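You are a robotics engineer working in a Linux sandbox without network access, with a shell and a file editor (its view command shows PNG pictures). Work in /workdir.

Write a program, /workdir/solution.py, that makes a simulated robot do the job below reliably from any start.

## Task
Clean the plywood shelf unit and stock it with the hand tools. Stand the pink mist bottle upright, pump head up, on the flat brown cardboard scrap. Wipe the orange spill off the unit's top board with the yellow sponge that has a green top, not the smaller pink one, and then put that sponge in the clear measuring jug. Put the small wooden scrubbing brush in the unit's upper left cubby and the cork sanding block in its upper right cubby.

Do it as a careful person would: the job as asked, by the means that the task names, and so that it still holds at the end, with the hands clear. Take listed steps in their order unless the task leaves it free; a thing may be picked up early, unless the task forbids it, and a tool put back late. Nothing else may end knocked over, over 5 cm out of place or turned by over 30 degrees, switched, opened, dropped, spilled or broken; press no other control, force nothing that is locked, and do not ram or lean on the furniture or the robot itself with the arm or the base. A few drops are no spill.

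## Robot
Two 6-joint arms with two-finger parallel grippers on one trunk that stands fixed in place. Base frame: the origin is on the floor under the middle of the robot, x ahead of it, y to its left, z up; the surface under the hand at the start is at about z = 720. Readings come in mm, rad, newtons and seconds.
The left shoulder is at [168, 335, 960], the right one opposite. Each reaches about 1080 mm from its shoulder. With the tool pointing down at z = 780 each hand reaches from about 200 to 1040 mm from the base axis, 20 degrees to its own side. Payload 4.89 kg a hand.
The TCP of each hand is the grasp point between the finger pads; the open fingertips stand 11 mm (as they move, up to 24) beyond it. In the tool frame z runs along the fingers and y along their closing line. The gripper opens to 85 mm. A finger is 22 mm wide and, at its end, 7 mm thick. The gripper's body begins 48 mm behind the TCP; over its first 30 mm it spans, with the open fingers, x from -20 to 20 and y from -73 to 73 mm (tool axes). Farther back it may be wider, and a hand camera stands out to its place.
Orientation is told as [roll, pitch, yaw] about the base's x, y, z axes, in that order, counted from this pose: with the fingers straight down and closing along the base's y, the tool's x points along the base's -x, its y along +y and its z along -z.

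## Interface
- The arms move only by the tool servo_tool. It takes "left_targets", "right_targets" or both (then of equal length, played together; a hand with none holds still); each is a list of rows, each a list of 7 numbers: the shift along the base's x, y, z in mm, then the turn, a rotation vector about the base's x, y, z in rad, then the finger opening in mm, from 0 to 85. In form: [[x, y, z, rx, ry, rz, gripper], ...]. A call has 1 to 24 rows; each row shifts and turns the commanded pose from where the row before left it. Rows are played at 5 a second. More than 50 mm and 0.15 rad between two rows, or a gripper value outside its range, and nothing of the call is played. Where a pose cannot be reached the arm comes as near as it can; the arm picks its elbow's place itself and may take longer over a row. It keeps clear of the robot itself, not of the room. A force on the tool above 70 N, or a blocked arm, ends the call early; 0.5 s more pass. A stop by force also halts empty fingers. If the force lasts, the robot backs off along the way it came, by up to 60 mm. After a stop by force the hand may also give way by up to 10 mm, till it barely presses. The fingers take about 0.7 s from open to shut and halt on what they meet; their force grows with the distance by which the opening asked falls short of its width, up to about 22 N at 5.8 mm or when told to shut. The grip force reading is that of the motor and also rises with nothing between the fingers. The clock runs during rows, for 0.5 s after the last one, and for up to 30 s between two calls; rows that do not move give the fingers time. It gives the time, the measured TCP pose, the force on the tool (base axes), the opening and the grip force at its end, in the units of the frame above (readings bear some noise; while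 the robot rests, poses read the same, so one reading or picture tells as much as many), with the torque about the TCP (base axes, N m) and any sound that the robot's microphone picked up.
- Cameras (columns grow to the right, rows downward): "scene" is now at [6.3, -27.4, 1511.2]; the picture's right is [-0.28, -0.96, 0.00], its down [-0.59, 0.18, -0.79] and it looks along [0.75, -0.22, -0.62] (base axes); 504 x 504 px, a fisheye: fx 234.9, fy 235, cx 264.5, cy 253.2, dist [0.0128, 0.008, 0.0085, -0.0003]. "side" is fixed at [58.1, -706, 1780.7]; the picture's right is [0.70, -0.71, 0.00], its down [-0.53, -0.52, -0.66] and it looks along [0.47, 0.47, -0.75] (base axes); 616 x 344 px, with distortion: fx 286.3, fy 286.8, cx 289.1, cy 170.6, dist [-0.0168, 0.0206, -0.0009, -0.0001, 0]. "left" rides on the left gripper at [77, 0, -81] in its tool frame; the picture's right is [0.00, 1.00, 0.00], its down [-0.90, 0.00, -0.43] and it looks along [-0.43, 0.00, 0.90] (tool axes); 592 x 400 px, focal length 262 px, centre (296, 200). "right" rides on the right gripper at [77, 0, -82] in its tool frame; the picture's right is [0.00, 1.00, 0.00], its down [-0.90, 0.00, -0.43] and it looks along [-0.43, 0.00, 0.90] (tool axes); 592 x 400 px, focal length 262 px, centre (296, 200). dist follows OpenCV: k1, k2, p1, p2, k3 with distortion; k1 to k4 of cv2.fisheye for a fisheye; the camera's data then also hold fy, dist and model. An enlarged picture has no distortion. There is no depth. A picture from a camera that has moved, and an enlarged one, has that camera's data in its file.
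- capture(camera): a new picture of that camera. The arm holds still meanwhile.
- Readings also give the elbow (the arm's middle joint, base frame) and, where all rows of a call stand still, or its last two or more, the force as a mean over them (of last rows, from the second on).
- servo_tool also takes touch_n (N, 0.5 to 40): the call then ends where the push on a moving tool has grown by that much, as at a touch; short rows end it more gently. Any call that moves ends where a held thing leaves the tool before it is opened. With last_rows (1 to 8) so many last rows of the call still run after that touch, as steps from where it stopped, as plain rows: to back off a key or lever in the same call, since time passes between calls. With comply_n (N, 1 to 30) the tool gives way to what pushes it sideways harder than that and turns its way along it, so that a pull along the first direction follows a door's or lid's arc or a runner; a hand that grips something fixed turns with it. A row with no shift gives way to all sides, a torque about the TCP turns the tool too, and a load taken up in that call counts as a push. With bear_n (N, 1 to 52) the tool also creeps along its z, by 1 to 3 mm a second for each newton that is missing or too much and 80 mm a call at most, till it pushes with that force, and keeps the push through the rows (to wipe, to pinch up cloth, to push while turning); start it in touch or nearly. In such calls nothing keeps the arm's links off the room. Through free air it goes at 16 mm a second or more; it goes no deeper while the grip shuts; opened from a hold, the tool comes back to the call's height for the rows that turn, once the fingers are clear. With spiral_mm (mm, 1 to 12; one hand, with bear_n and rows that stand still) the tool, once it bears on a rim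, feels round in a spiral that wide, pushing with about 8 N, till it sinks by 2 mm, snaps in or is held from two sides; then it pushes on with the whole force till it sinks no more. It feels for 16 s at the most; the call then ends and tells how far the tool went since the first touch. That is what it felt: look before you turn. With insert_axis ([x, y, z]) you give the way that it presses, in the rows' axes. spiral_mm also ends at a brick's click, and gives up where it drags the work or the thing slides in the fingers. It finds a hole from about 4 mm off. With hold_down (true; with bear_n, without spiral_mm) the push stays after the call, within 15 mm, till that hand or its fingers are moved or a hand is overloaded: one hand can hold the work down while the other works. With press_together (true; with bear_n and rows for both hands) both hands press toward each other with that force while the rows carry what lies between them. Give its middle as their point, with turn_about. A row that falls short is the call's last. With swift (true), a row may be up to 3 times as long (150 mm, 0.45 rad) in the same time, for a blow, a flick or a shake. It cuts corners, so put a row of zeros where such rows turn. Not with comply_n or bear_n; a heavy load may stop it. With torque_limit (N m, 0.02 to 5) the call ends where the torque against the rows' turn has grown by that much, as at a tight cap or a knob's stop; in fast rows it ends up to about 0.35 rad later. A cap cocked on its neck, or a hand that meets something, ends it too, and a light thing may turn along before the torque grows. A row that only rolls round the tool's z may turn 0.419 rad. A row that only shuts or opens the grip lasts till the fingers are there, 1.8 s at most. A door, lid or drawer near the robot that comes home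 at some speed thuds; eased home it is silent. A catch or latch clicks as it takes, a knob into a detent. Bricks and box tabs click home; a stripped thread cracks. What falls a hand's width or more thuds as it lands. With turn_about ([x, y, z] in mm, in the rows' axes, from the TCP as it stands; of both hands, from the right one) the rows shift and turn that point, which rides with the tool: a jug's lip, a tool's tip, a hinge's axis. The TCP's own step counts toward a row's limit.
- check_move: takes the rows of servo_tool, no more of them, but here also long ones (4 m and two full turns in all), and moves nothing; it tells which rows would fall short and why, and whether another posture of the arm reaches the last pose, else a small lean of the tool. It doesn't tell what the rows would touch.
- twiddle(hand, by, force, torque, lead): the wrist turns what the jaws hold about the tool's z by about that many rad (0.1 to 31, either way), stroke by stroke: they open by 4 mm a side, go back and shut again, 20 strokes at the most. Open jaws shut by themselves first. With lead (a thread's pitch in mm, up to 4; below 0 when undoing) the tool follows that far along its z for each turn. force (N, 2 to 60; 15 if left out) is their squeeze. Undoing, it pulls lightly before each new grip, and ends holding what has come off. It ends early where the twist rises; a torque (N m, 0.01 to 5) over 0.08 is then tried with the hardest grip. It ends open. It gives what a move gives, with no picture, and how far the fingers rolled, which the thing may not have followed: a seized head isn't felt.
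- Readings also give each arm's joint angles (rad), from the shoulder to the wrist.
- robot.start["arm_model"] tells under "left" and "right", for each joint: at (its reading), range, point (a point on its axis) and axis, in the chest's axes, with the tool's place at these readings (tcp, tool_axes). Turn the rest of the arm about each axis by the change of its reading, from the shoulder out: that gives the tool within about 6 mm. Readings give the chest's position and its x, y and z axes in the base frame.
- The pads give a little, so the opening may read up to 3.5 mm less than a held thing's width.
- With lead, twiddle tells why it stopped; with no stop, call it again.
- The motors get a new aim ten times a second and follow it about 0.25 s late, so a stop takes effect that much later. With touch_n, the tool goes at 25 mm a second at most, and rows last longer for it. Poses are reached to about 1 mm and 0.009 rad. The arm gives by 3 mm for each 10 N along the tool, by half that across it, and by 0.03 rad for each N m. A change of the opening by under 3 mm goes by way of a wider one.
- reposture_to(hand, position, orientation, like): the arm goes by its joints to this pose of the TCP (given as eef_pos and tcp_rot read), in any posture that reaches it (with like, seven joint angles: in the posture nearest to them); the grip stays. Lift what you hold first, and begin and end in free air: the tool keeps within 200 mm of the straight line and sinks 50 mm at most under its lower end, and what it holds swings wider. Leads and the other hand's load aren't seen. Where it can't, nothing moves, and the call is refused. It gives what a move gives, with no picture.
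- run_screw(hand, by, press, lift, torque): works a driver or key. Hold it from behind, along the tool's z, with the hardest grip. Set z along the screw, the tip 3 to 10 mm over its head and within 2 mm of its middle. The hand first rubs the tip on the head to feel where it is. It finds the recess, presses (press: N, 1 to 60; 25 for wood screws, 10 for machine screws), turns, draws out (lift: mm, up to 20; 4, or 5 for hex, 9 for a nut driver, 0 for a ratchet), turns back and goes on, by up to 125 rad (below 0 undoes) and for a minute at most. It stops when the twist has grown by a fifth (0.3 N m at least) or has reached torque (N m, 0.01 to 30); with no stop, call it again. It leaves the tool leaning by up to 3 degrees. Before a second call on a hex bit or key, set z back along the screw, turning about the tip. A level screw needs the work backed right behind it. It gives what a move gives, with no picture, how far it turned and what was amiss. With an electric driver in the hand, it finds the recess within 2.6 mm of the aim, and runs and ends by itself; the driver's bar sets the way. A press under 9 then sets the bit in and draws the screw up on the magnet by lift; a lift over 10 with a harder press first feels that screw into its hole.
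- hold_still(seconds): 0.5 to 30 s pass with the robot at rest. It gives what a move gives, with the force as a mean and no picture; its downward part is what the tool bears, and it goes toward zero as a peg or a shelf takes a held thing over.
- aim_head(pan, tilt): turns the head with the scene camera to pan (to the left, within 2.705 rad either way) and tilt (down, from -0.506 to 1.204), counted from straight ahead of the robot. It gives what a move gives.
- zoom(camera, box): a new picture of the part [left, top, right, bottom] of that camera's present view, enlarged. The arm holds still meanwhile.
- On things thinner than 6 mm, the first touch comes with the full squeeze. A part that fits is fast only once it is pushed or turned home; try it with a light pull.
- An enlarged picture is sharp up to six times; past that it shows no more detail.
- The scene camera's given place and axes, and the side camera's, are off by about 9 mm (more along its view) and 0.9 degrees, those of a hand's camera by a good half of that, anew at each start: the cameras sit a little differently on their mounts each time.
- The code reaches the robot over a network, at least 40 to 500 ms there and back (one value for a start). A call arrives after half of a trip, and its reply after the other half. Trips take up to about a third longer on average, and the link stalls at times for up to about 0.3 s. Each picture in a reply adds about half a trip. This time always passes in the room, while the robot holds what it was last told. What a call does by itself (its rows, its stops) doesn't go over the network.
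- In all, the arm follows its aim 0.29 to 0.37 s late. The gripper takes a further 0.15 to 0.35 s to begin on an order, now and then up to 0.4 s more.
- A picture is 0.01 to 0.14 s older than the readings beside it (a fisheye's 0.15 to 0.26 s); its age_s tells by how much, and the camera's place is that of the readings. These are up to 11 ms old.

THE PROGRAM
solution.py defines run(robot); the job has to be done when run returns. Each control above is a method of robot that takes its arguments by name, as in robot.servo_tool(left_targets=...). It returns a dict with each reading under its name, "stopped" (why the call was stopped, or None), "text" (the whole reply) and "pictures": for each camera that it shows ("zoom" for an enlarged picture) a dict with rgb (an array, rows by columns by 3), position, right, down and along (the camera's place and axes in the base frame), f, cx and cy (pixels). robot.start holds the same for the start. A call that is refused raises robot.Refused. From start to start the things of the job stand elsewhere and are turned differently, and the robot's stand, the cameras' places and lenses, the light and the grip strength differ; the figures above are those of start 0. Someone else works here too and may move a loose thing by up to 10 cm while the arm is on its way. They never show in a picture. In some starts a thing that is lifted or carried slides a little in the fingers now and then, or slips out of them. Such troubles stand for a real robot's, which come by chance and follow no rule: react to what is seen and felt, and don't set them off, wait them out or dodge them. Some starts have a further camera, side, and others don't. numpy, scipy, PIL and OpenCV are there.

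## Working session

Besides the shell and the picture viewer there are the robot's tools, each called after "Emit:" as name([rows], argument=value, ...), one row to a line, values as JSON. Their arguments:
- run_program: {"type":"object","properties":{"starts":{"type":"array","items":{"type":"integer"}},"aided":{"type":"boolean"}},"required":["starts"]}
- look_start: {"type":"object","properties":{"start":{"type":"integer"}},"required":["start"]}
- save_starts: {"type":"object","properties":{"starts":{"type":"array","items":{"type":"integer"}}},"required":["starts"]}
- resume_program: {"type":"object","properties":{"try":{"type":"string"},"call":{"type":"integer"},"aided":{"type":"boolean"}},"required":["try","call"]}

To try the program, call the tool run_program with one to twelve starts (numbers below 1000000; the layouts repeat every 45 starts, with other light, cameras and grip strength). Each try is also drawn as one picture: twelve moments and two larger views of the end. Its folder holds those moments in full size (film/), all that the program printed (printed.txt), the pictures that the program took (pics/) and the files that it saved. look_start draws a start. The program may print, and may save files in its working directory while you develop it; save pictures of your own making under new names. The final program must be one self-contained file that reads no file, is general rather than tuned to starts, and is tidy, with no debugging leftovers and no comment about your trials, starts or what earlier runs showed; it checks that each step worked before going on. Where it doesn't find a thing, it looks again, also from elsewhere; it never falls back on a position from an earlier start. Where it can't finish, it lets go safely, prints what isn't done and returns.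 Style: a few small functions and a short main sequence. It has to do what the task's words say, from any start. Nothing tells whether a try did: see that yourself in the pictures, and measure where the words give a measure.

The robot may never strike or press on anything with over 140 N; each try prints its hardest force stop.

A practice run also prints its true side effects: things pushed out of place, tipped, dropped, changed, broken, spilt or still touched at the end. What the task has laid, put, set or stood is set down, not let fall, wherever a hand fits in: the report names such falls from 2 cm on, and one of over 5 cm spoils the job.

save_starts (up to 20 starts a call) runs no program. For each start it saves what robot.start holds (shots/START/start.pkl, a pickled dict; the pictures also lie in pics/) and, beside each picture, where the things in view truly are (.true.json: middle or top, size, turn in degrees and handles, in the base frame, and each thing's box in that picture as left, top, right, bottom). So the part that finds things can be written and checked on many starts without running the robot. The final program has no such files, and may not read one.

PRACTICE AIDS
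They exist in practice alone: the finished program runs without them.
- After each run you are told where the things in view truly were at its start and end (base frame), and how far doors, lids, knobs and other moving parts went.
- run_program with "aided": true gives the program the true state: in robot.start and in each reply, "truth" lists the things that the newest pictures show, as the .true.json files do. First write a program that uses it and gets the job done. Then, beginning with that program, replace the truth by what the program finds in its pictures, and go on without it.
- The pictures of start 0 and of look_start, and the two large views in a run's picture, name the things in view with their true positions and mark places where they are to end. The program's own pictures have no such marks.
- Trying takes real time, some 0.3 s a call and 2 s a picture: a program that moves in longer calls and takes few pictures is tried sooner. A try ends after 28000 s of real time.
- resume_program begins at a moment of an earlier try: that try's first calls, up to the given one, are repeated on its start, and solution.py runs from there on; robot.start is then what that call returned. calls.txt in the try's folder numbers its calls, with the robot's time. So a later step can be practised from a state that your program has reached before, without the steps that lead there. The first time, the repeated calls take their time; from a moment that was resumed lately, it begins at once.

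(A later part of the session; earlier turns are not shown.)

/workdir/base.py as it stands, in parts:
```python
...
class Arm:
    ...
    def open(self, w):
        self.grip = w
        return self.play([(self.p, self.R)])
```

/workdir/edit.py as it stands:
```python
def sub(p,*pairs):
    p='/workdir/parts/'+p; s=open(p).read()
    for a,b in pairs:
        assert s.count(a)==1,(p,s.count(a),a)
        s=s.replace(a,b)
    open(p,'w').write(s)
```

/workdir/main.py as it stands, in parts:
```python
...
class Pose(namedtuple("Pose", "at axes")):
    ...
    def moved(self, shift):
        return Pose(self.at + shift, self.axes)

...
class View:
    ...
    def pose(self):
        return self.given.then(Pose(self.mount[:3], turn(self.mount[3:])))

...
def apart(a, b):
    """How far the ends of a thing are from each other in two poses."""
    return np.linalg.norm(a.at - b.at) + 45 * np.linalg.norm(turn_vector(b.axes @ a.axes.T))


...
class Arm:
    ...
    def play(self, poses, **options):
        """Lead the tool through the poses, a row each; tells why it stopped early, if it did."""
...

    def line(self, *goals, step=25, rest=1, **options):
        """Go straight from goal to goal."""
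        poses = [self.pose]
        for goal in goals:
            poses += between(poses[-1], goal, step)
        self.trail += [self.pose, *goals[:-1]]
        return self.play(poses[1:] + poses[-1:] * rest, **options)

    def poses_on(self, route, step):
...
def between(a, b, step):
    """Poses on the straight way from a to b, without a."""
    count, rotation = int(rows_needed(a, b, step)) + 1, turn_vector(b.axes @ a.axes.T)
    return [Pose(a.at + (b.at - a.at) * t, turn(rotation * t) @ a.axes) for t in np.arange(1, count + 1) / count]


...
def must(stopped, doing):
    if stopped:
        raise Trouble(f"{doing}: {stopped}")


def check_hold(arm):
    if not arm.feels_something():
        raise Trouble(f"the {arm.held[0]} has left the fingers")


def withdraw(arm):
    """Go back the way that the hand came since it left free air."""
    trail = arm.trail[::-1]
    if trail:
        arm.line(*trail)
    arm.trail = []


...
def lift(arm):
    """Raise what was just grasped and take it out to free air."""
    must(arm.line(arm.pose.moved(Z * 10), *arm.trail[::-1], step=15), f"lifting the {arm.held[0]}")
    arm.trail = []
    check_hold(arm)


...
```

```bash
cd /workdir && cat parts/50_cell.py parts/60_seeing.py
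```

```text
# ---------------------------------------------------------------- the work cell: what is known, and safe travel

CRUISE = TABLE + 150


class Cell:
    """The robot and what it has seen so far."""

    def __init__(self, robot):
        self.robot = robot
        self.arms = [Arm(robot, "left"), Arm(robot, "right")]
        self.mounts = {camera: np.zeros(6) for camera in ("scene", "left", "right")}
        self.unit, self.unit_views, self.things, self.last_places, self.spill = None, [], {}, {}, None
        self.random = np.random.default_rng(0)

    def look(self, camera):
        view = View(self.robot.capture(camera=camera)["pictures"][camera], self.mounts[camera])
        for arm in self.arms:
            view.hide(placed(arm.pose, arm.balls() if arm.held else hand_balls(round(arm.opening))))
            view.hide(np.vstack([arm.frames(arm.joints)[1][:12], arm.foot]))
        return view

    def enlarge(self, camera, view, points):
        """An enlarged picture of that part of the camera's present view which holds the points."""
        pixels, (height, width) = view.project(points), view.grey.shape
        corners = np.clip([pixels.min(0) - 8, pixels.max(0) + 8], 0, [width - 1, height - 1])
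        reply = self.robot.zoom(camera=camera, box=[int(value) for value in corners.ravel()])
        return View(reply["pictures"]["zoom"], self.mounts[camera])

    def boxes_of(self, names):
        return [(pose.then(Pose(np.array(at, float), FLAT)), np.array(size) / 2)
                for name, pose in self.things.items() if name in names for at, size in PARTS[name]]

    def obstacles(self, but=()):
        unit = [(self.unit.then(Pose(np.add(low, high) / 2, FLAT)), np.subtract(high, low) / 2) for low, high in UNIT_BOXES]
        return unit + self.boxes_of(set(SIZES) - set(but)) + TRUNK

    def lose(self, name, pose):
        """Forget where a thing is, but for the place under its last pose."""
        self.things.pop(name, None)
        x, y, z = self.unit.local(pose.at)
        self.last_places[name] = x, y, TABLE if x < 0 or abs(y) > OUTER else SHELF if z < CEILING else BOARD

    def in_jug(self, pose):
        return "jug" in self.things and np.linalg.norm(pose.at - self.things["jug"].at) < 60

    def holder(self):
        return next((arm for arm in self.arms if arm.held), None)

    def holds(self, name):
        return any(arm.held and arm.held[0] == name for arm in self.arms)

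    def arms_for(self, at):
        return sorted(self.arms, key=lambda arm: np.linalg.norm(at - arm.base))

    def other(self, arm):
        return self.arms[arm is self.arms[0]]

    def clearance(self, arm, joints, balls, boxes, floor=TABLE - SUNK):
        """The least gap between the room and an arm whose tool is filled by `balls`; links keep more distance."""
        tool, links = arm.frames(joints)
        hand = placed(tool, balls)
        bulk = np.vstack([hand[hand[:, 3] > 12], links[12:]])
        if (links[-2, :3] - arm.base) @ level(arm.side * joints[0]) < 130:
            return -np.inf
        own = min(ball_gap(bulk[:-8], links[5:12]) - 30, ball_gap(bulk, np.vstack([links[:5], arm.foot])) - 34)
        return min(3 * own, gaps(hand, boxes).min(), (hand[:, 2] - hand[:, 3]).min() - floor,
                   gaps(links, boxes).min() - 12, (links[5:, 2] - links[5:, 3]).min() - max(floor, TABLE + 45),
                   ball_gap(np.vstack([bulk, links[:12]]), self.other(arm).resting_balls) - 30)

    def room_along(self, arm, poses, balls, boxes, step=30):
        """The least clearance on the straight way through the poses; -inf if the arm can't follow it."""
        least, last = np.inf, None
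        for pose in poses[:1] + [pose for a, b in zip(poses, poses[1:]) for pose in between(a, b, step)]:
            joints = arm.solve(pose)
            if joints is None or last is not None and np.abs(joints - last).max() > 0.6:
                return -np.inf
            least, last = min(least, self.clearance(arm, joints, balls, boxes)), joints
            if least < 0:
                break
        return least

    def routes(self, arm, goal):
        """Lists of joint angles that lead to the goal well clear of everything."""
        balls, boxes = arm.balls(), self.obstacles()
        ends = [(arm.frames(joints)[0].at, self.clearance(arm, joints, balls, boxes, CRUISE))
                for joints in (arm.joints, goal)]

        def clear(joints):
            at = arm.frames(joints)[0].at
            needed = min(25, *[gap - 3 + 0.15 * np.linalg.norm(at - end) for end, gap in ends])
            return self.clearance(arm, joints, balls, boxes, CRUISE) > needed

        def free(a, b):
            count = int(np.abs((b - a) * [25, 25, 18, 10, 8, 4]).sum()) + 2
            return all(clear(a + (b - a) * t) for t in self.random.permutation(np.linspace(0, 1, count)))

        if free(arm.joints, goal):
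            yield [goal]
        for spread in np.linspace(0.1, 1.0, 500):
            vias = [np.clip(joints + spread * (self.random.normal(0, 0.5, 6) - 0.5 * np.eye(6)[1]),
                            np.maximum(arm.limits[:, 0], [-2, -0.7, 0.4, 0, 0.5, -3]),
                            np.minimum(arm.limits[:, 1], [2, 1.3, 2.5, 4, 2.6, 3]))
                    for joints in ([(arm.joints + goal) / 2] if self.random.random() < 0.6 else [arm.joints, goal])]
            if all(map(clear, vias)) and all(map(free, [arm.joints] + vias, vias + [goal])):
                yield vias + [goal]

    def travel(self, arm, goal):
        """Bring an arm to a pose or to joint angles, with the other arm out of the way."""
        other = self.other(arm)
        if np.abs(other.joints - REST).max() > 0.1 and goal is not REST:
            self.travel(other, REST)
        joints = arm.solve(goal) if isinstance(goal, Pose) else goal
        for route in islice(self.routes(arm, joints), 0 if joints is None else 6):
            poses = arm.poses_on(route, 35 if arm.held else 45)
            if arm.can_follow(poses):
                arm.trail = []
                stopped = arm.play(poses)
                if stopped or np.abs(arm.joints - joints).max() > 0.15:
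                    raise Trouble(f"the {arm.name} arm didn't arrive ({stopped})")
                return
        raise Trouble(f"the {arm.name} arm has no free way")

    def vantages(self, arm, target, distances, headings, leans, camera_over=(False,)):
        """Clear poses from which the arm's camera looks at a target; the earlier values given are preferred."""
        balls, boxes = arm.balls(), self.obstacles()
        for distance, gaze, *turned in ranked(distances, GAZES_PAST if arm.held else [GAZE], headings, leans, camera_over):
            axes = tool_axes(*turned)
            pose = Pose(target - axes @ (distance * gaze + CAMERA), axes)
            joints = arm.solve(pose)
            if joints is not None and self.clearance(arm, joints, balls, boxes, CRUISE) > 20:
                sight = np.linspace([*pose.place(CAMERA), 0], [*target, 60], 12)
                if ball_gap(sight, np.vstack([arm.frames(joints)[1][:12], arm.foot, self.other(arm).foot])) > 0:
                    yield pose


def ranked(*options):
    """All combinations of the options, those with early entries first."""
    picks = sorted(product(*[range(len(values)) for values in options]), key=sum)
    return [[values[k] for values, k in zip(options, pick)] for pick in picks]


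def either_way(middle, step, count):
    return [middle] + [middle + side * step * k for k in range(1, count + 1) for side in (1, -1)]


# ---------------------------------------------------------------- getting to know the cell

def note_unit(cell, view):
    """Refine the unit's place and the cameras' mounts with one more view of it; tells whether the view agrees."""
    place = np.array([*cell.unit.at[:2], cell.unit.heading])
    place, agreeing = fit_unit(cell.unit_views + [view], place, list(cell.mounts.values()))
    if agreeing < 40:
        return False
    cell.unit_views.append(view)
    cell.unit = Pose.flat(*place[:2], 0, place[2])
    return True


def find_unit(cell):
    """Lift both arms out of the head camera's sight and find the shelf unit with it."""
    for arm in cell.arms:
        arm.play(arm.poses_on([REST], 45))
    pan = bearing(match_unit(cell.look("scene"))[0])
    for shift in either_way(0, 0.6, 2):
        cell.robot.aim_head(pan=float(pan + shift), tilt=0.6)
        cell.robot.hold_still(seconds=0.5)
        view = cell.look("scene")
        place, fit = match_unit(view)
        cell.unit = Pose.flat(*place[:2], 0, place[2])
        corners = cell.unit.place(grid([0, DEPTH], [-OUTER, OUTER], [TABLE, CROWN]))
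        if fit > 0.7 and note_unit(cell, cell.enlarge("scene", view, corners)):
            return
    raise Trouble("the shelf unit wasn't found")


def measure_unit(cell, arm):
    """Look at the unit with the hand's camera from two sides of the hand, which also tells how that camera sits."""
    target = cell.unit.place([0, 0, 990])
    facing = cell.unit.heading + 0.6 * wrapped(bearing(target - arm.base) - cell.unit.heading)
    for leans, camera_over in (((1.3, 1.15, 1.0), True), ((0.8, 0.65, 0.95, 0.5), False)):
        for pose in cell.vantages(arm, target, (400, 340, 480, 580, 700), either_way(facing, 0.22, 3), leans, [camera_over]):
            cell.travel(arm, pose)
            note_unit(cell, cell.look(arm.name))
            break
# ---------------------------------------------------------------- looking for things

# How the hand's camera looks at each level: distances, leans, and whether the camera is over the fingers.
OUTLOOKS = {TABLE: ((520, 450, 600, 380), (0.26, 0.45, 0.1, 0.65), [False]),
            SHELF: ((260, 300, 230, 350), (1.0, 1.15, 0.85, 1.3), [True]),
            BOARD: ((260, 300, 230, 350), (0.8, 0.95, 0.65, 1.1), [True])}
# Places in the unit's frame which, looked at in turn, show all that the job's things can lie on.
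LOOKOUTS = [(-330, 200, TABLE), (-330, -330, TABLE), (60, 100, SHELF), (-330, -50, TABLE), (70, 0, BOARD),
            (60, -100, SHELF), (-420, 420, TABLE), (-420, -500, TABLE), (-150, 100, TABLE), (-150, -300, TABLE)]


def spots_in_sight(cell, name, view):
    """Places where a thing can rest and the view shows it well: on the table, and where the job takes it in the unit."""
    eye = cell.unit.local(view.pose.at)
    table = grid(np.arange(-550, -50, 10), np.arange(-640, 560, 10), [TABLE])
    table = table[(table[:, 0] < -130) | (table[:, 1] < OUTER)]
    shelves = grid(np.arange(0, 250, 10), np.arange(-170, 171, 10), [BOARD if name == "sponge" else SHELF])
    front = eye + (shelves - eye) * eye[0] / (eye[0] - shelves[:, :1] - 1e-6)
    shelves = shelves[(np.abs(front[:, 1]) < INNER) & ((front[:, 2] < CEILING) | (name == "sponge"))]
    spots = np.vstack([table, shelves] if name in GRIPS else [table])
    far = np.linalg.norm(spots - eye, axis=1)
    return cell.unit.place(spots[(far < 720) & (eye[2] - spots[:, 2] > 0.35 * far)])


def sought(cell, name, view, expected=None):
    """A thing's best score and pose in a view: as expected, else moved a little; or anywhere if it has no known place.

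    Only a thing that has been lost may lie otherwise than flat.
    """
    spots, scored = spots_in_sight(cell, name, view), [(0, None)]
    attitudes = ATTITUDES.get(name, [FLAT]) if name in cell.last_places else [FLAT]
    if expected:
        image = tinted(view, name)
        pose = fit_outline(view, image, SHAPES[name], expected, (12, 6, 3), trust=0.5)
        scored.append((agreement(view, image, name, pose)[0] + 0.2, pose))
        spots, attitudes = spots[np.linalg.norm(spots - expected.at, axis=1) < 150], [expected.axes]
    view = view.without([pose.place(SHAPES[other]) for other, pose in cell.things.items()
                         if other != name and {name, other} <= LOOKALIKES])
    image = tinted(view, name)
    for attitude in attitudes if scored[-1][0] < 1 else []:
        for at, heading in product(likely_places(view, name, attitude, spots), np.arange(4) * np.pi / 4):
            pose = fit_outline(view, image, SHAPES[name], Pose(at, turn(Z * heading) @ attitude), (25, 16, 10, 6, 3))
            scored.append((np.prod(agreement(view, image, name, pose)) - 0.08 * (attitude is not attitudes[0]), pose))
    return max(scored, key=lambda entry: entry[0])


def pointed(view, name, pose):
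    """The pose turned so that the jug's handle, or a lying bottle's white head, is where the view shows it."""
    image, per_mm = np.nan_to_num(tinted(view, "jug")), view.picture["f"] / np.linalg.norm(pose.at - view.pose.at)
    if name == "jug":
        image = np.clip(blurred(image, 2.2 * per_mm) - blurred(image, 7.7 * per_mm), -0.1, 0.2)
        part, count = [(72, 0, 48), (82, 0, 48), (92, 0, 42), (95, 0, 25), (95, 0, 5), (95, 0, -15)], 72
    else:
        part, count = grid([-58, -65, -72], [-5, 0, 5], [0]), 2 if name == "bottle" and not stands(pose) else 1
    poses = [Pose(pose.at, turn(Z * 2 * np.pi * k / count) @ pose.axes) for k in range(count)]
    return max(poses, key=lambda pose: sample(image, view.project(pose.place(part))).mean())


def locate(cell, name, view, expected=None):
    """A thing's pose as a view shows it, or None."""
    score, pose = sought(cell, name, view, expected)
    if score < (0.68 if name == "jug" else 0.76):
        return None
    if name == "brush":
        return rolled(view, pose)
    return pose if expected and apart(expected, pose) < 15 else pointed(view, name, pose)


def shift_of(name, before, now):
    return min(apart(before, face) for face in faces(name, now)) if name in GRIPS else np.linalg.norm(now.at - before.at)


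def observe(cell, view, but=None):
    """Note the things that a view shows for the first time, or elsewhere than they were; the clearest one first."""
    names = [name for name in SIZES if name != but and not cell.holds(name)]
    for name in sorted(names, key=lambda name: -sought(cell, name, view, cell.things.get(name))[0]):
        known = cell.things.get(name)
        found = locate(cell, name, view, known)
        if found and (known is None or shift_of(name, known, found) > 15):
            cell.things[name] = found


def look_again(cell, name, view):
    """Note a thing's pose from a view of where it's thought to be, and tell how far it's from there."""
    expected = cell.things[name]
    cell.lose(name, expected)
    found = locate(cell, name, view, expected)
    observe(cell, view, but=name)
    if found is None:
        return np.inf
    cell.things[name] = found
    return shift_of(name, expected, found)


def views_of(cell, target):
    """Views of a place in the unit's frame from a hand's camera, each from another side."""
    at, (distances, leans, camera_over) = cell.unit.place(target), OUTLOOKS[target[2]]
    for side, arm in product((0, 0.5, -0.5), [cell.holder()] if cell.holder() else cell.arms_for(at)):
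        pose = next(cell.vantages(arm, at, distances, either_way(cell.unit.heading + side, 0.35, 4), leans, camera_over), None)
        if pose:
            cell.travel(arm, pose)
            yield cell.look(arm.name)


def search(cell, *names):
    """Look from place after place till these things are found; first where they were last."""
    lost = [cell.last_places[name] for name in names if name in cell.last_places and name not in cell.things]
    views = (view for target in lost + LOOKOUTS for view in islice(views_of(cell, target), 1 + (target in lost)))
    while missing := [name for name in names if name not in cell.things]:
        view = next(views, None)
        if view is None:
            raise Trouble(f"the {' and the '.join(missing)} wasn't found")
        observe(cell, view)


def views_showing(cell, name):
    """Fresh views of a thing, each from another side; its pose is noted from them."""
    known = cell.things[name]
    for view in islice(views_of(cell, (*cell.unit.local(known.at)[:2], level_under(name, known))), 3):
        cell.things.setdefault(name, known)
        if look_again(cell, name, view) < np.inf:
            yield view


def inspect(cell, name):
    """A thing's pose from a fresh look at it."""
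    next(views_showing(cell, name), None)
    search(cell, name)
    return cell.things[name]


def spill_in(cell, view, low, high):
    """The orange points of the top board between two corners (unit frame); None if the view doesn't show that part."""
    points = grid(np.arange(12, 270, 3), np.arange(-177, 178, 3), [BOARD])
    tones = sample(view.tones, view.project(cell.unit.place(points)), np.nan)
    inside = np.all((points[:, :2] >= low) & (points[:, :2] <= high), axis=1)
    if np.isfinite(tones[inside]).mean() < 0.9:
        return None
    _, redder, yellower = np.nan_to_num(tones - np.nanmedian(tones, axis=0)).T
    orange = blurred(np.minimum(yellower, 1.6 * redder).reshape(-1, 119), 1.2).ravel()
    return points[inside & (orange > 0.13), :2]


def green_in_jug(cell, view):
    """Whether the view shows the sponge's green or yellow low in the jug, through its mouth or its wall."""
    jug = cell.things["jug"]
    tones = sample(view.tones, view.project(jug.place(grid(*[np.arange(-32, 33, 4)] * 2, np.arange(-64, 21, 6)))), np.nan)
    around = np.nanmedian(sample(view.tones, view.project(jug.place(slab(220, 220, 110, [-72]))), np.nan), axis=0)
    _, redder, yellower = (tones - around).T
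    return np.mean(yellower - redder > 0.2) > 0.15
```

```bash
cd /workdir && cat parts/70_plans.py parts/90_job.py; cat exp_run.py; cat lg.sh; ls; ls tries | tail -30
```

```text
# ---------------------------------------------------------------- planning grips and ways
# A grip is the tool's pose in the thing's frame. A way is a list of the thing's poses, from free air to its place.

def backed(pose, by):
    return pose.moved(-by * pose.axes[:, 2])


def grips_on(name, offsets, leans, camera_over=(False,), rolls=(FLAT,), clear=3.5):
    """Grips across a lying thing, `offset` short of its middle, with the fingertips `clear` of what it lies on."""
    grips = []
    for offset, lean, over, roll in ranked(offsets, leans, camera_over, rolls):
        _, width, height = np.abs(roll) @ SIZES[name]
        balls, axes = hand_balls(round(width * SOFT.get(name, 1))), tool_axes(0, lean, over)
        below = (balls[:, 3] - balls[:, :3] @ axes[2])[balls[:, 2] > 0].max()
        grips.append(Pose(roll.T @ [-offset, 0, max(0, below + clear - height / 2)], roll.T @ axes))
    return grips


GRIPS = {"bottle": grips_on("bottle", [21], [1.05, 0.87], [False, True]), "brush": grips_on("brush", [24], [0.87]),
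         "sponge": grips_on("sponge", [22], [0.85, 0.95, 1.1], [True]), "block": grips_on("block", [26], [0.85])}


def way_in(name, pose, grip):
    """The tool's poses from free air to its grip on a thing."""
    grasp = pose.then(grip)
    balls = placed(backed(grasp, 150), laden(name, grip))
    rise = max(40, CRUISE + 20 - (balls[:, 2] - balls[:, 3]).min())
    return [backed(grasp, 150).moved(Z * rise), backed(grasp, 65).moved(Z * 40), grasp]


def best(options, room, enough, least):
    """The first option with enough room, else the roomiest that has the least room needed, else None."""
    choice = None
    for option in options:
        gap = room(option)
        if gap >= enough:
            return option
        if gap > least:
            choice, least = option, gap
    return choice


def room_to_grasp(cell, name, arm, grip, face):
    return cell.room_along(arm, way_in(name, face, grip), hand_balls(wide_for(name, grip)), cell.obstacles(but=[name]))


def grasp_for(cell, name, pose, holds, least, enough=9):
    """Of the holds (arm, grip), one with room to take the thing at this pose: the arm, the grip and the thing's face."""
    options = ((*hold, face) for hold in holds for face in faces(name, pose))
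    return best(options, lambda option: room_to_grasp(cell, name, *option), enough, least)


def way_for(cell, name, arm, grip, ways):
    """Of the ways, one with room for the arm to carry the thing along it."""
    def room(way):
        boxes = cell.obstacles(but=[name, "jug"] if cell.in_jug(way[-1]) else [name])
        return cell.room_along(arm, [pose.then(grip) for pose in way], laden(name, grip), boxes)

    return best(ways, room, 8, 3)


def headings_from(arm, at):
    return either_way(bearing(at - arm.base), 0.52, 6)


def way_down(name, at, attitude, heading, stages):
    """A way that sets a thing down on a spot; each stage tells how far it's ahead of the spot, and over it."""
    rest = at + Z * height_of(name, attitude) / 2
    return [Pose(rest + ahead * level(heading) + up * Z, turn(Z * heading) @ attitude) for ahead, up in stages]


def ways_onto_cardboard(cell, arm):
    """They begin to one side, from where the hand can see the cardboard."""
    at = cell.things["cardboard"].at + Z * SIZES["cardboard"][2] / 2
    return [way_down("bottle", at, ON_END, heading + np.pi, ((110, 175), (0, 60), (0, 20)))
            for heading in headings_from(arm, at)]


def ways_into_cubby(cell, name, side):
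    rest = np.array([SIZES[name][0] / 2 + 16, np.mean(CUBBIES[side]), SHELF + SIZES[name][2] / 2])
    return [[cell.unit.then(Pose.flat(*(rest + Y * aside - back * level(yaw) + Z * up), yaw))
             for back, up in ((190, 40), (90, 20 + high), (30, 5 + high), (0, high))]
            for high in (18, 12, 7) for yaw, aside in ranked(either_way(0, 0.17, 3), either_way(0, 8, 1))]


def ways_over_spill(cell, arm):
    """Strokes across the spill, there and back in lanes that overlap."""
    low, high = cell.spill.min(0), cell.spill.max(0)
    lanes = np.linspace(low[0] + 5, high[0] - 15, int((high[0] - low[0]) / 30) + 1)
    ends = np.clip([low[1] - 45, high[1] + 45], 85 - INNER, INNER - 85)[::arm.side]
    points = [(lane, end, BOARD + 30) for lane in lanes for end in (*ends, ends[0])]
    points.insert(0, np.add(points[0], (-60, 0, 70)))
    return [[cell.unit.then(Pose.flat(*(point + 20 * level(yaw) - X * short), yaw)) for point in points]
            for short in (0, 10, 20) for yaw in either_way(0, 0.22, 4)]


def ways_into_jug(cell, arm):
    """Ways that hang the sponge into the jug's mouth by one end, from where the hand can see the jug."""
    mouth = cell.things["jug"].at + Z * SIZES["jug"][2] / 2
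    return [[Pose(mouth + shift, turn(Z * heading) @ turn(Y * 1.2))
             for shift in (Z * 150 + 150 * level(heading + side), Z * 70, Z * -39)]
            for heading in np.add(headings_from(arm, mouth), np.pi) for side in (1.33 * arm.side, -1.33 * arm.side)]


def ways_aside(cell, name, grip, holds):
    """Ways that set a thing on a bare spot before the unit, where one of the holds has room to take it.

    A thing that lay rolled over is leant on its far end if the grip allows it, so that it topples flat when let go.
    """
    roll = min(ROLLS, key=lambda roll: roll[2] @ grip.axes[:, 2])
    topples = roll is not FLAT and grip.axes[0, 2] > 0.3
    spots = grid([-330, -260, -400, -190, -460], either_way(0, 70, 4), [TABLE])
    spots = cell.unit.place(spots[np.argsort(np.hypot(spots[:, 0] + 300, spots[:, 1]))])
    for spot in spots[gaps(np.column_stack([spots, np.full(len(spots), 65)]), cell.obstacles(but=[name])) > 15]:
        headings = headings_from(holds[0][0], spot)[:5 if roll is FLAT else None]
        for attitude, heading in product([FLAT] + [ON_END] * (name == "bottle"), headings):
            if grasp_for(cell, name, way_down(name, spot, attitude, heading, [(0, 0)])[0], holds[:3], least=9):
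                if topples:
                    way = way_down(name, spot, LEANING, heading, ((-70, 175), (-70, 30), (0, 20)))
                else:
                    way = way_down(name, spot, attitude @ roll, heading, ((0, 175), (0, 60), (0, 20)))
                yield from zip(*[faces(name, pose) for pose in way])


def way_to_drag(cell, name):
    """An arm, and its tool's poses to touch a thing's top with the fingertips and draw it toward the open table."""
    pose, boxes = cell.things[name], cell.obstacles(but=[name])

    def openness(shift):
        x, y, _ = cell.unit.local(pose.at + shift)
        room = [min(60, gaps(placed(pose.moved(share * shift), filling(name)), boxes).min()) for share in (0.2, 0.5, 1)]
        return sum(room) - 0.3 * np.hypot(x + 300, y) - 1000 * (x < -490)

    def ways():
        shift = max((75 * level(k * np.pi / 8) for k in range(16)), key=openness)
        for arm, *turned in ranked(cell.arms_for(pose.at), either_way(bearing(-shift), 0.52, 6), (0.3, 0, 0.6, 0.9), (True, False)):
            axes = tool_axes(*turned)
            tip = axes @ [-9 * np.sign(axes[2, 0]), 0, fingertip(15)]
            touch = Pose(pose.at + Z * (height_of(name, pose.axes) / 2 + 12) - tip, axes)
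            yield arm, [touch.moved(step) for step in (Z * 150, 0, shift, shift + Z * 150)]

    return best(ways(), lambda option: cell.room_along(*option, hand_balls(15), boxes), 10, 3)
# ---------------------------------------------------------------- the job

def is_placed(cell, name, fits):
    """Whether a thing's pose fits, as it's known and as a fresh look shows it."""
    if cell.holds(name):
        return False
    search(cell, name)
    return fits(cell.things[name]) and fits(inspect(cell, name))


def draw_from_wall(cell):
    """The hand is too wide for a firm grip on a bottle beside a cubby's wall: draw it aside by its shoulder."""
    grips = grips_on("bottle", [61, 64], [1.2, 1.3, 1.05])
    for _ in range(0 if cell.holds("bottle") else 4):
        search(cell, "bottle")
        pose = cell.things["bottle"]
        y = cell.unit.local(pose.at)[1]
        aside = np.mean(CUBBIES["left" if y > 0 else "right"]) - y
        if level_under("bottle", pose) != SHELF or abs(aside) < 20:
            return
        plan = grasp_for(cell, "bottle", pose, product(cell.arms_for(pose.at), grips), 3, enough=5)
        if plan and grasp(cell, "bottle", *plan):
            arm, shift = plan[0], cell.unit.axes @ [-8, 0.85 * aside, 0]
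            trail = [pose.moved(shift) for pose in arm.trail]
            must(arm.line(arm.pose.moved(shift), step=5), "drawing the bottle from the wall")
            let_go(cell, arm)
            arm.trail = trail
            withdraw(arm)
            inspect(cell, "bottle")


def stand_bottle(cell):
    search(cell, "cardboard")
    draw_from_wall(cell)
    arm = fetch(cell, "bottle", ways_onto_cardboard)
    set_down(cell, arm, carry(cell, arm, ways_onto_cardboard, "cardboard"))


def bottle_stands(cell):
    def on_cardboard(pose):
        return stands(pose) and np.all(np.abs(cell.things["cardboard"].local(pose.at)[:2]) < (36, 16))

    search(cell, "cardboard")
    return is_placed(cell, "bottle", on_cardboard)


def wipe_spill(cell):
    search(cell, "jug")
    arm = fetch(cell, "sponge", ways_over_spill, ways_into_jug)
    way = carry(cell, arm, ways_over_spill)
    must(arm.line(way[1]), "bringing the sponge to the board")
    if not touch_down(arm, 7):
        raise Trouble("the sponge didn't meet the board")
    check_hold(arm)
    strokes = [pose.moved(Z * (arm.pose.at[2] - pose.at[2])) for pose in way[1:]]
    stopped = arm.line(*strokes, *strokes[::-1], step=12)
    arm.trail = [way[0], arm.pose.moved(Z * 25)]
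    must(stopped, "wiping")
    withdraw(arm)


def board_is_clean(cell):
    """The first look finds the spill; later ones see what's left of it."""
    first = cell.spill is None
    if not first and not len(cell.spill):
        return True
    low, high = ((0, -INNER), (DEPTH, INNER)) if first else (cell.spill.min(0) - 15, cell.spill.max(0) + 15)
    for view in views_of(cell, (70, 0, BOARD) if first else (*cell.spill.mean(0), BOARD)):
        spill = spill_in(cell, view, low, high)
        if spill is not None and (len(spill) > 20 or not first):
            cell.spill = spill if len(spill) > 3 else spill[:0]
            return not len(cell.spill)
    raise Trouble("the spill wasn't seen")


def put_sponge_in_jug(cell):
    """The hand doesn't fit into the jug: the sponge hangs into it from the fingertips, and is let go there."""
    search(cell, "jug")
    arm = fetch(cell, "sponge", ways_into_jug)
    way = carry(cell, arm, ways_into_jug, "jug")
    must(arm.line(way[1], touch_n=10), "bringing the sponge to the jug")
    must(arm.line(way[2], step=4, touch_n=3), "lowering the sponge into the jug")
    arm.held, cell.things["sponge"] = None, Pose(cell.things["jug"].at - Z * 25, ON_END)
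    arm.set_grip(74)
    withdraw(arm)


def sponge_is_in_jug(cell):
    search(cell, "jug")
    sponge = cell.things.get("sponge")
    if cell.holder() or sponge and not cell.in_jug(sponge):
        return False
    if any(green_in_jug(cell, view) for view in views_showing(cell, "jug")):
        cell.things["sponge"] = Pose(cell.things["jug"].at - Z * 25, ON_END)
        return True
    if sponge:
        cell.lose("sponge", sponge)
    return False


def stow(cell, name, side):
    def ways(cell, _):
        return ways_into_cubby(cell, name, side)

    arm = fetch(cell, name, ways)
    set_down(cell, arm, carry(cell, arm, ways))


def is_stowed(cell, name, side):
    def inside(pose):
        corners, (right, left) = cell.unit.local(pose.place(SHAPES[name])), CUBBIES[side]
        return lies_flat(name, pose) and np.all((corners > (-3, right - 8, SHELF - 8)) & (corners < (DEPTH, left + 8, CEILING)))

    return is_placed(cell, name, inside)


def achieve(cell, act, is_done):
    """Act till the result is seen, a few times at most; tells whether it was."""
    for attempts_left in range(7, -1, -1):
        try:
            if is_done(cell):
                return True
            if attempts_left:
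                act(cell)
        except (Trouble, cell.robot.Refused) as trouble:
            print("Trouble:", trouble)
            with suppress(Trouble, cell.robot.Refused):
                recover(cell)
    return False


STEPS = {"the mist bottle stands on the cardboard": (stand_bottle, bottle_stands),
         "the spill is wiped off": (wipe_spill, board_is_clean),
         "the sponge is in the jug": (put_sponge_in_jug, sponge_is_in_jug),
         "the brush is in the left cubby": [partial(step, name="brush", side="left") for step in (stow, is_stowed)],
         "the block is in the right cubby": [partial(step, name="block", side="right") for step in (stow, is_stowed)]}


def run(robot):
    cell, undone = Cell(robot), list(STEPS)
    try:
        find_unit(cell)
        for arm in cell.arms:
            measure_unit(cell, arm)
        with suppress(Trouble):
            search(cell, *SIZES)
        for _ in range(2):  # the second round sees that all still holds
            undone = [goal for goal, step in STEPS.items() if not achieve(cell, *step)]
        for arm in cell.arms:
            cell.travel(arm, REST)
    except (Trouble, robot.Refused) as trouble:
        print("Trouble:", trouble)
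    print("Not done: " + "; ".join(undone) if undone else "The job is done.")
"""runs main.run unchanged; logs what it sees against the truth (if aided)"""
import sys, time, traceback, pickle; sys.path.insert(0,'/workdir')
import main
from main import *
from t_feas import true_pose, NAMES
LIMIT=520; LOG=[]; rec=[]; G={}
def log(*a): LOG.append('%3d %3.0fs '%(G['r'].n,G['r'].clock)+' '.join(map(str,a)))
class Spy:
    def __init__(s,robot): s._r=robot; s.start=robot.start; s.Refused=robot.Refused; s.n=0; s.clock=0; s.truth={}; s.now={}
    def __getattr__(s,name):
        f=getattr(s._r,name)
        def call(**kw):
            if s.n>LIMIT: raise RuntimeError('call limit')
            r=f(**kw); s.n+=1; s.clock=r.get('clock',s.clock)
            if r.get('truth') is not None:
                s.now={t['name']:t for t in r['truth']}
                for k,n in NAMES.items():
                    h=G['c'].holder()
                    if n in s.now and n in s.truth and G.get('last')!=k and np.linalg.norm(np.subtract(s.now[n]['centre'],s.truth[n]['centre']))>3: log('   TRUTH',k,s.truth[n]['centre'],'->',s.now[n]['centre'],s.now[n].get('tilt'))
                s.truth.update(s.now)
                h=G['c'].holder()
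                if h and name=='servo_tool' and NAMES[h.held[0]] in s.now:
                    t=s.now[NAMES[h.held[0]]]; ax=Rotation.from_euler('xyz',r[h.name+'_tcp_rot']).as_matrix()@FINGERS_DOWN
                    p=Pose(np.array(r[h.name+'_eef_pos']),ax).then(h.held[1].inverse()); d=p.local(t['centre'])
                    tl=t.get('tilt',0)-np.degrees(np.arccos(-p.axes[2,0] if h.held[0]=='bottle' else p.axes[2,2])) if 'tilt' in t else 0
                    if G.get('inhand') is None or np.abs(d-G['inhand']).max()>2.5: log('   INHAND',h.held[0],d.round().astype(int).tolist(),'tilt%+.0f'%tl,'z%.0f'%t['centre'][2]); G['inhand']=d
                elif not h: G['inhand']=None
            odd=[l for l in r['text'].split('\n') if l and not l.startswith(('clock','left_','right_','chest','stops so far','head pan','left joints','right joints'))]
            if name=='servo_tool' and (odd or r['stopped']) and kw.get('touch_n') not in (4,7): log('   ',' / '.join(odd)[:160], kw.get('touch_n',''))
            return r
        return call
def wrap(name,fmt):
    f=getattr(main,name)
    def g(*a,**k):
        r=f(*a,**k); t=fmt(r,*a,**k)
        if t: log(name,t)
        return r
    setattr(main,name,g)
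def off(name,p):
    t=G['r'].truth.get(NAMES[name])
    if p is None or t is None: return 'none' if p is None else 'u%s'%G['c'].unit.local(p.at).round().astype(int).tolist()
    c=np.array(t['centre']) if name!='jug' else true_pose(name,t).at
    if name=='bottle' and t['tilt']<45: c=np.array([*c[:2],t['foot_top_z'][0]+50.5])
    d=(p.at-c).round().astype(int).tolist(); q=true_pose(name,t)
    return 'err%s %ddeg tilt%s'%(d,np.degrees(wrapped(p.heading-q.heading,2*np.pi if name in('jug','bottle') else np.pi)) if not stands(p) else 0,t.get('tilt',''))
def run(robot):
    robot=G['r']=Spy(robot)
    init=Cell.__init__; look=Cell.look
    def i2(c,r): G['c']=c; init(c,r)
    def l2(c,cam):
        v=look(c,cam); h=c.holder()
        if c.unit is not None and cam!='scene':
            rec.append(dict(pic=v.picture,cam=cam,truth=dict(robot.now),alltruth=dict(robot.truth),asked=[],held=h and (h.held[0],tuple(h.held[1]),tuple(h.pose)),
                arms=[(a.joints,tuple(a.pose),a.opening) for a in c.arms],n=robot.n,things={k:tuple(p) for k,p in c.things.items()}))
        return v
    Cell.__init__=i2; Cell.look=l2
    def loc(r,c,name,view,expected=None):
        rec[-1]['asked'].append((name,expected and tuple(expected)))
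        if sys._getframe(2).f_code.co_name=='look_again' or r is not None and (expected is None or shift_of(name,expected,r)>15):
            return '#%d %s %s%s %s'%(len(rec)-1,name,'new' if expected is None else 'shift%.0f'%shift_of(name,expected,r) if r else '', ' s%.2f,%.1f'%agreement(view,tinted(view,name),name,r or expected),off(name,r))
    wrap('locate',loc)
    wrap('spill_in',lambda r,*a:'#%d %s'%(len(rec)-1,None if r is None else (len(r),r.min(0).tolist(),r.max(0).tolist()) if len(r) else 'clean'))
    wrap('green_in_jug',lambda r,*a:'#%d %s'%(len(rec)-1,r))
    def gr(r,c,name,arm,grip,face):
        if r: G['last']=name
        return '%s %s lean%.0f%s -> %s %.0fmm %.0fN'%(name,arm.name,np.degrees(np.arccos(-grip.axes[2,2])),'o' if grip.axes[2,0]>0 else '',r,arm.opening,arm.squeeze)
    wrap('grasp',gr)
    sg=Arm.set_grip
    def s2(arm,opening):
        if opening in (0,11,22,74): G['c'].look(arm.name); rec[-1]['tag']='pre%d'%opening
        sg(arm,opening)
    Arm.set_grip=s2
    td=main.touch_down
    def t2(arm,force,**k):
        z=arm.pose.at[2]; r=td(arm,force,**k); log('touch_down after %.0fmm %.0fmm %s'%(z-arm.pose.at[2],arm.opening,'' if r else 'NO TOUCH')); return r
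    main.touch_down=t2
    wrap('drag_clear',lambda r,c,n:n)
    wrap('achieve',lambda r,c,act,d:'%s %s'%(getattr(act,'__name__',None) or act.keywords['name'],r))
    main.print=lambda *a:(log('PRINT',*a),print(robot.n,*a))
    try: main.run(robot)
    except Exception: print(traceback.format_exc()[-400:] if robot.n<=LIMIT else 'LIMIT')
    open('log.txt','w').write('\n'.join(LOG)+'\n')
    pickle.dump(dict(rec=rec,mounts=G['c'].mounts,unit=tuple(G['c'].unit)),open('rec.pkl','wb'))
#!/bin/bash
# lg.sh PATTERN : the unusual lines of the logs
for d in /workdir/runs/$1; do echo "== $(basename $d)"; grep -v -E "shift[0-4] s(0\.[6-9]|1\.0)|new s(0\.[89]|1\.0).,... err\[-?[0-3], -?[0-3], -?[0-4]\] -?[0-9]deg|achieve .* True|grasp .*-> True|touch_down after ([0-9]|1[0-9]|2[0-4])mm|spill_in.*(clean|\(2[0-9][0-9],)|green_in_jug.*True|job is done|INHAND [a-z]* \[-?[0-5], -?[0-5], -?[0-5]\] tilt.[0-4] |s     stops so far: .* N [0-9]*$|INHAND sponge .[0-9], -?[0-5], -?([0-9]|1[0-2])\]|TRUTH sponge.*736.0\] None" $d/log.txt | cut -c1-${2:-130} | head -${3:-25}; done
__pycache__
base.py
build.sh
data.py
dbg.py
dev.py
edit.py
exp_drag.py
exp_full.py
exp_part.py
exp_run.py
exp_sponge.py
exp_survey.py
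exp_tip.py
exp_views.py
exp_wipe.py
fake.py
lg.sh
main.py
mont.py
parts
pics
runs
shots
solution.py
start0
t_att.py
t_board.py
t_brush.py
t_cal.py
t_crop.py
t_data.py
t_drop.py
t_feas.py
t_find.py
t_loc.py
t_moved.py
t_ortho.py
t_replay.py
t_rest.py
t_self.py
t_show.py
t_unit.py
tab.py
tab2.pyls: cannot access 'tries': No such file or directory
```

```bash
cd /workdir && ls runs | tail -20; sed -n 100,115p runs/028_start60/calls.txt | cut -c1-600; grep -n "" runs/028_start60/log.txt | sed -n 14,45p | cut -c1-200
```

```text
022_start50
022_start52
022_start54
022_start55
022_start57
023_start52
024_start52
025_start58
025_start59
025_start61
026_start61
027_start61
028_start48
028_start60
028_start62
028_start63
028_start64
028_start65
028_start66
028_start67
100 203.3 s servo_tool
101 203.4 s capture
102 209.0 s servo_tool
103 209.1 s capture
104 211.5 s servo_tool
105 214.6 s servo_tool
106 216.0 s servo_tool
107 218.5 s servo_tool
108 220.6 s servo_tool
109 222.5 s servo_tool
110 222.7 s check_move
111 225.9 s servo_tool
112 226.0 s capture
113 227.6 s check_move
114 230.1 s servo_tool
115 231.9 s servo_tool
14: 65 132s grasp bottle left lean60 -> True 36mm 34N
15: 66 135s    INHAND bottle [8, 0, -21] tilt+0 z1061
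16: 68 140s    INHAND bottle [152, 27, -313] tilt+61 z737
17: 68 140s     heard: click, thud / stopped in row 19 (left hand): the held thing left the tool; the commanded pose is now the measured one 
18: 68 140s PRINT Trouble: the left arm didn't arrive (stopped in row 19 (left hand): the held thing left the tool; the commanded pose is now the measured one)
19: 95 191s locate #19 bottle new s0.78,1.0 err[2, -4, 0] 0deg tilt90
20: 99 198s locate #20 bottle shift4 s0.82,1.0 err[1, -1, 0] 0deg tilt90
21:101 203s locate #21 bottle shift4 s0.70,0.1 err[-1, 0, 0] 1deg tilt90
22:104 212s grasp bottle left lean0 -> True 35mm 34N
23:105 215s    INHAND bottle [36, -34, -142] tilt+1 z737
24:105 215s     heard: thud / stopped in row 13 (left hand): the held thing left the tool; the commanded pose is now the measured one 
25:105 215s PRINT Trouble: lifting the bottle: stopped in row 13 (left hand): the held thing left the tool; the commanded pose is now the measured one
26:108 221s     stops so far: 1, the hardest at 70 N / stopped in row 7 (left hand): the force on the tool passed its limit at 70 N (the readings are from after the stop); the  
27:109 222s     stops so far: 1, the hardest at 70 N 
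28:111 226s     stops so far: 1, the hardest at 70 N 
29:112 226s locate #23 bottle new s1.00,1.0 err[4, 2, 0] -93deg tilt90
30:114 230s     stops so far: 1, the hardest at 70 N 
31:115 232s     stops so far: 1, the hardest at 70 N 
32:116 232s locate #24 bottle shift2 s0.93,1.0 err[3, 1, 0] -92deg tilt90
33:117 237s     stops so far: 1, the hardest at 70 N 10
34:118 237s locate #25 bottle shift1 s0.92,1.0 err[2, 0, 0] -92deg tilt90
35:119 242s     stops so far: 1, the hardest at 70 N 10
36:121 245s     stops so far: 1, the hardest at 70 N 
37:121 245s grasp bottle left lean0 -> True 35mm 35N
38:122 249s    INHAND bottle [-1, 0, 1] tilt+1 z929
39:122 249s     stops so far: 1, the hardest at 70 N 
40:124 252s     stops so far: 1, the hardest at 70 N 
41:126 260s     stops so far: 1, the hardest at 70 N 10
42:127 264s touch_down after 22mm 35mm 
43:128 266s     stops so far: 1, the hardest at 70 N 
44:129 269s     stops so far: 1, the hardest at 70 N 
45:131 273s     stops so far: 1, the hardest at 70 N 
```

```bash
cd /workdir && cat edit.py build.sh && cat > /tmp/e.py <<'EOF'
from edit import sub
sub('40_arm.py',
('''    def line(self, *goals, step=25, rest=1, **options):
        """Go straight from goal to goal."""
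        poses = [self.pose]
        for goal in goals:
            poses += between(poses[-1], goal, step)
        self.trail += [self.pose, *goals[:-1]]
        return self.play(poses[1:] + poses[-1:] * rest, **options)
''','''    def line(self, *goals, step=25, **options):
        """Go straight from goal to goal, and add the corners that are passed to the trail."""
        legs = list(zip([self.pose, *goals], goals))
        stopped = self.play([pose for a, b in legs for pose in between(a, b, step)] + [goals[-1]], **options)
        detours = [apart(a, self.pose) + apart(self.pose, b) - apart(a, b) for a, b in legs]
        self.trail += [a for a, _ in legs[:np.argmin(detours) + 1 if stopped else None]]
        return stopped
'''))
sub('80_moves.py',
('''def withdraw(arm):
    """Go back the way that the hand came since it left free air."""
    trail = arm.trail[::-1]
    if trail:
        arm.line(*trail)
    arm.trail = []
''','''def withdraw(arm, **options):
    """Go back along the hand's trail to free air; after a stop, the rest of that way remains as the trail."""
    trail, arm.trail = arm.trail, []
    stopped = trail and arm.line(*trail[::-1], **options)
    arm.trail = trail[:len(trail) + 1 - len(arm.trail)] if stopped else []
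    must(stopped, "withdrawing the hand")
'''),
('''    must(arm.line(arm.pose.moved(Z * 10), *arm.trail[::-1], step=15), f"lifting the {arm.held[0]}")
    arm.trail = []
    check_hold(arm)
''','''    arm.trail.append(arm.pose.moved(Z * 10))
    withdraw(arm, step=15)
    check_hold(arm)
'''),
('''        withdraw(arm)
        if arm.held:
''','''        withdraw(arm, touch_n=15)
        if arm.held:
'''))
EOF
python /tmp/e.py 2>&1 || PYTHONPATH=. python /tmp/e.py; ./build.sh; grep -n "rest=" main.py exp_*.py fake.py; grep -n "withdraw(" main.py
```

```text
def sub(p,*pairs):
    p='/workdir/parts/'+p; s=open(p).read()
    for a,b in pairs:
        assert s.count(a)==1,(p,s.count(a),a)
        s=s.replace(a,b)
    open(p,'w').write(s)
#!/bin/bash
cd /workdir; python3 - <<'P'
import glob
open('main.py','w').write('\n\n'.join(open(f).read().rstrip()+'\n' for f in sorted(glob.glob('parts/*.py'))))
P
exp_wipe.py:18:        arm.line(at(57,-60,up),step=3,rest=3); print(up,arm.force)
1127:def withdraw(arm, **options):
1159:        withdraw(arm)
1178:    withdraw(arm, step=15)
1221:    withdraw(arm)
1266:    withdraw(arm)
1298:        withdraw(arm, touch_n=15)
1330:            withdraw(arm)
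1361:    withdraw(arm)
1387:    withdraw(arm)
```

```bash
cd /workdir && sed -i "s/'stops so far','head pan'/'stops so far',' stops so far','head pan'/" exp_run.py && python - <<'EOF'
s=open('/workdir/exp_run.py').read()
s=s.replace("if l and not l.startswith((","if l.strip() and not l.strip().startswith((")
open('/workdir/exp_run.py','w').write(s)
EOF
cp exp_run.py solution.py; (time OMP_NUM_THREADS=1 python -W ignore fake.py 3) 2>&1 | tail -12
```

```text
3 11s bot:r69 bot:r60 spo:r54o bru:r50 up12 blo:r49 up12

real	0m11.105s
user	0m10.964s
sys	0m0.079s
```

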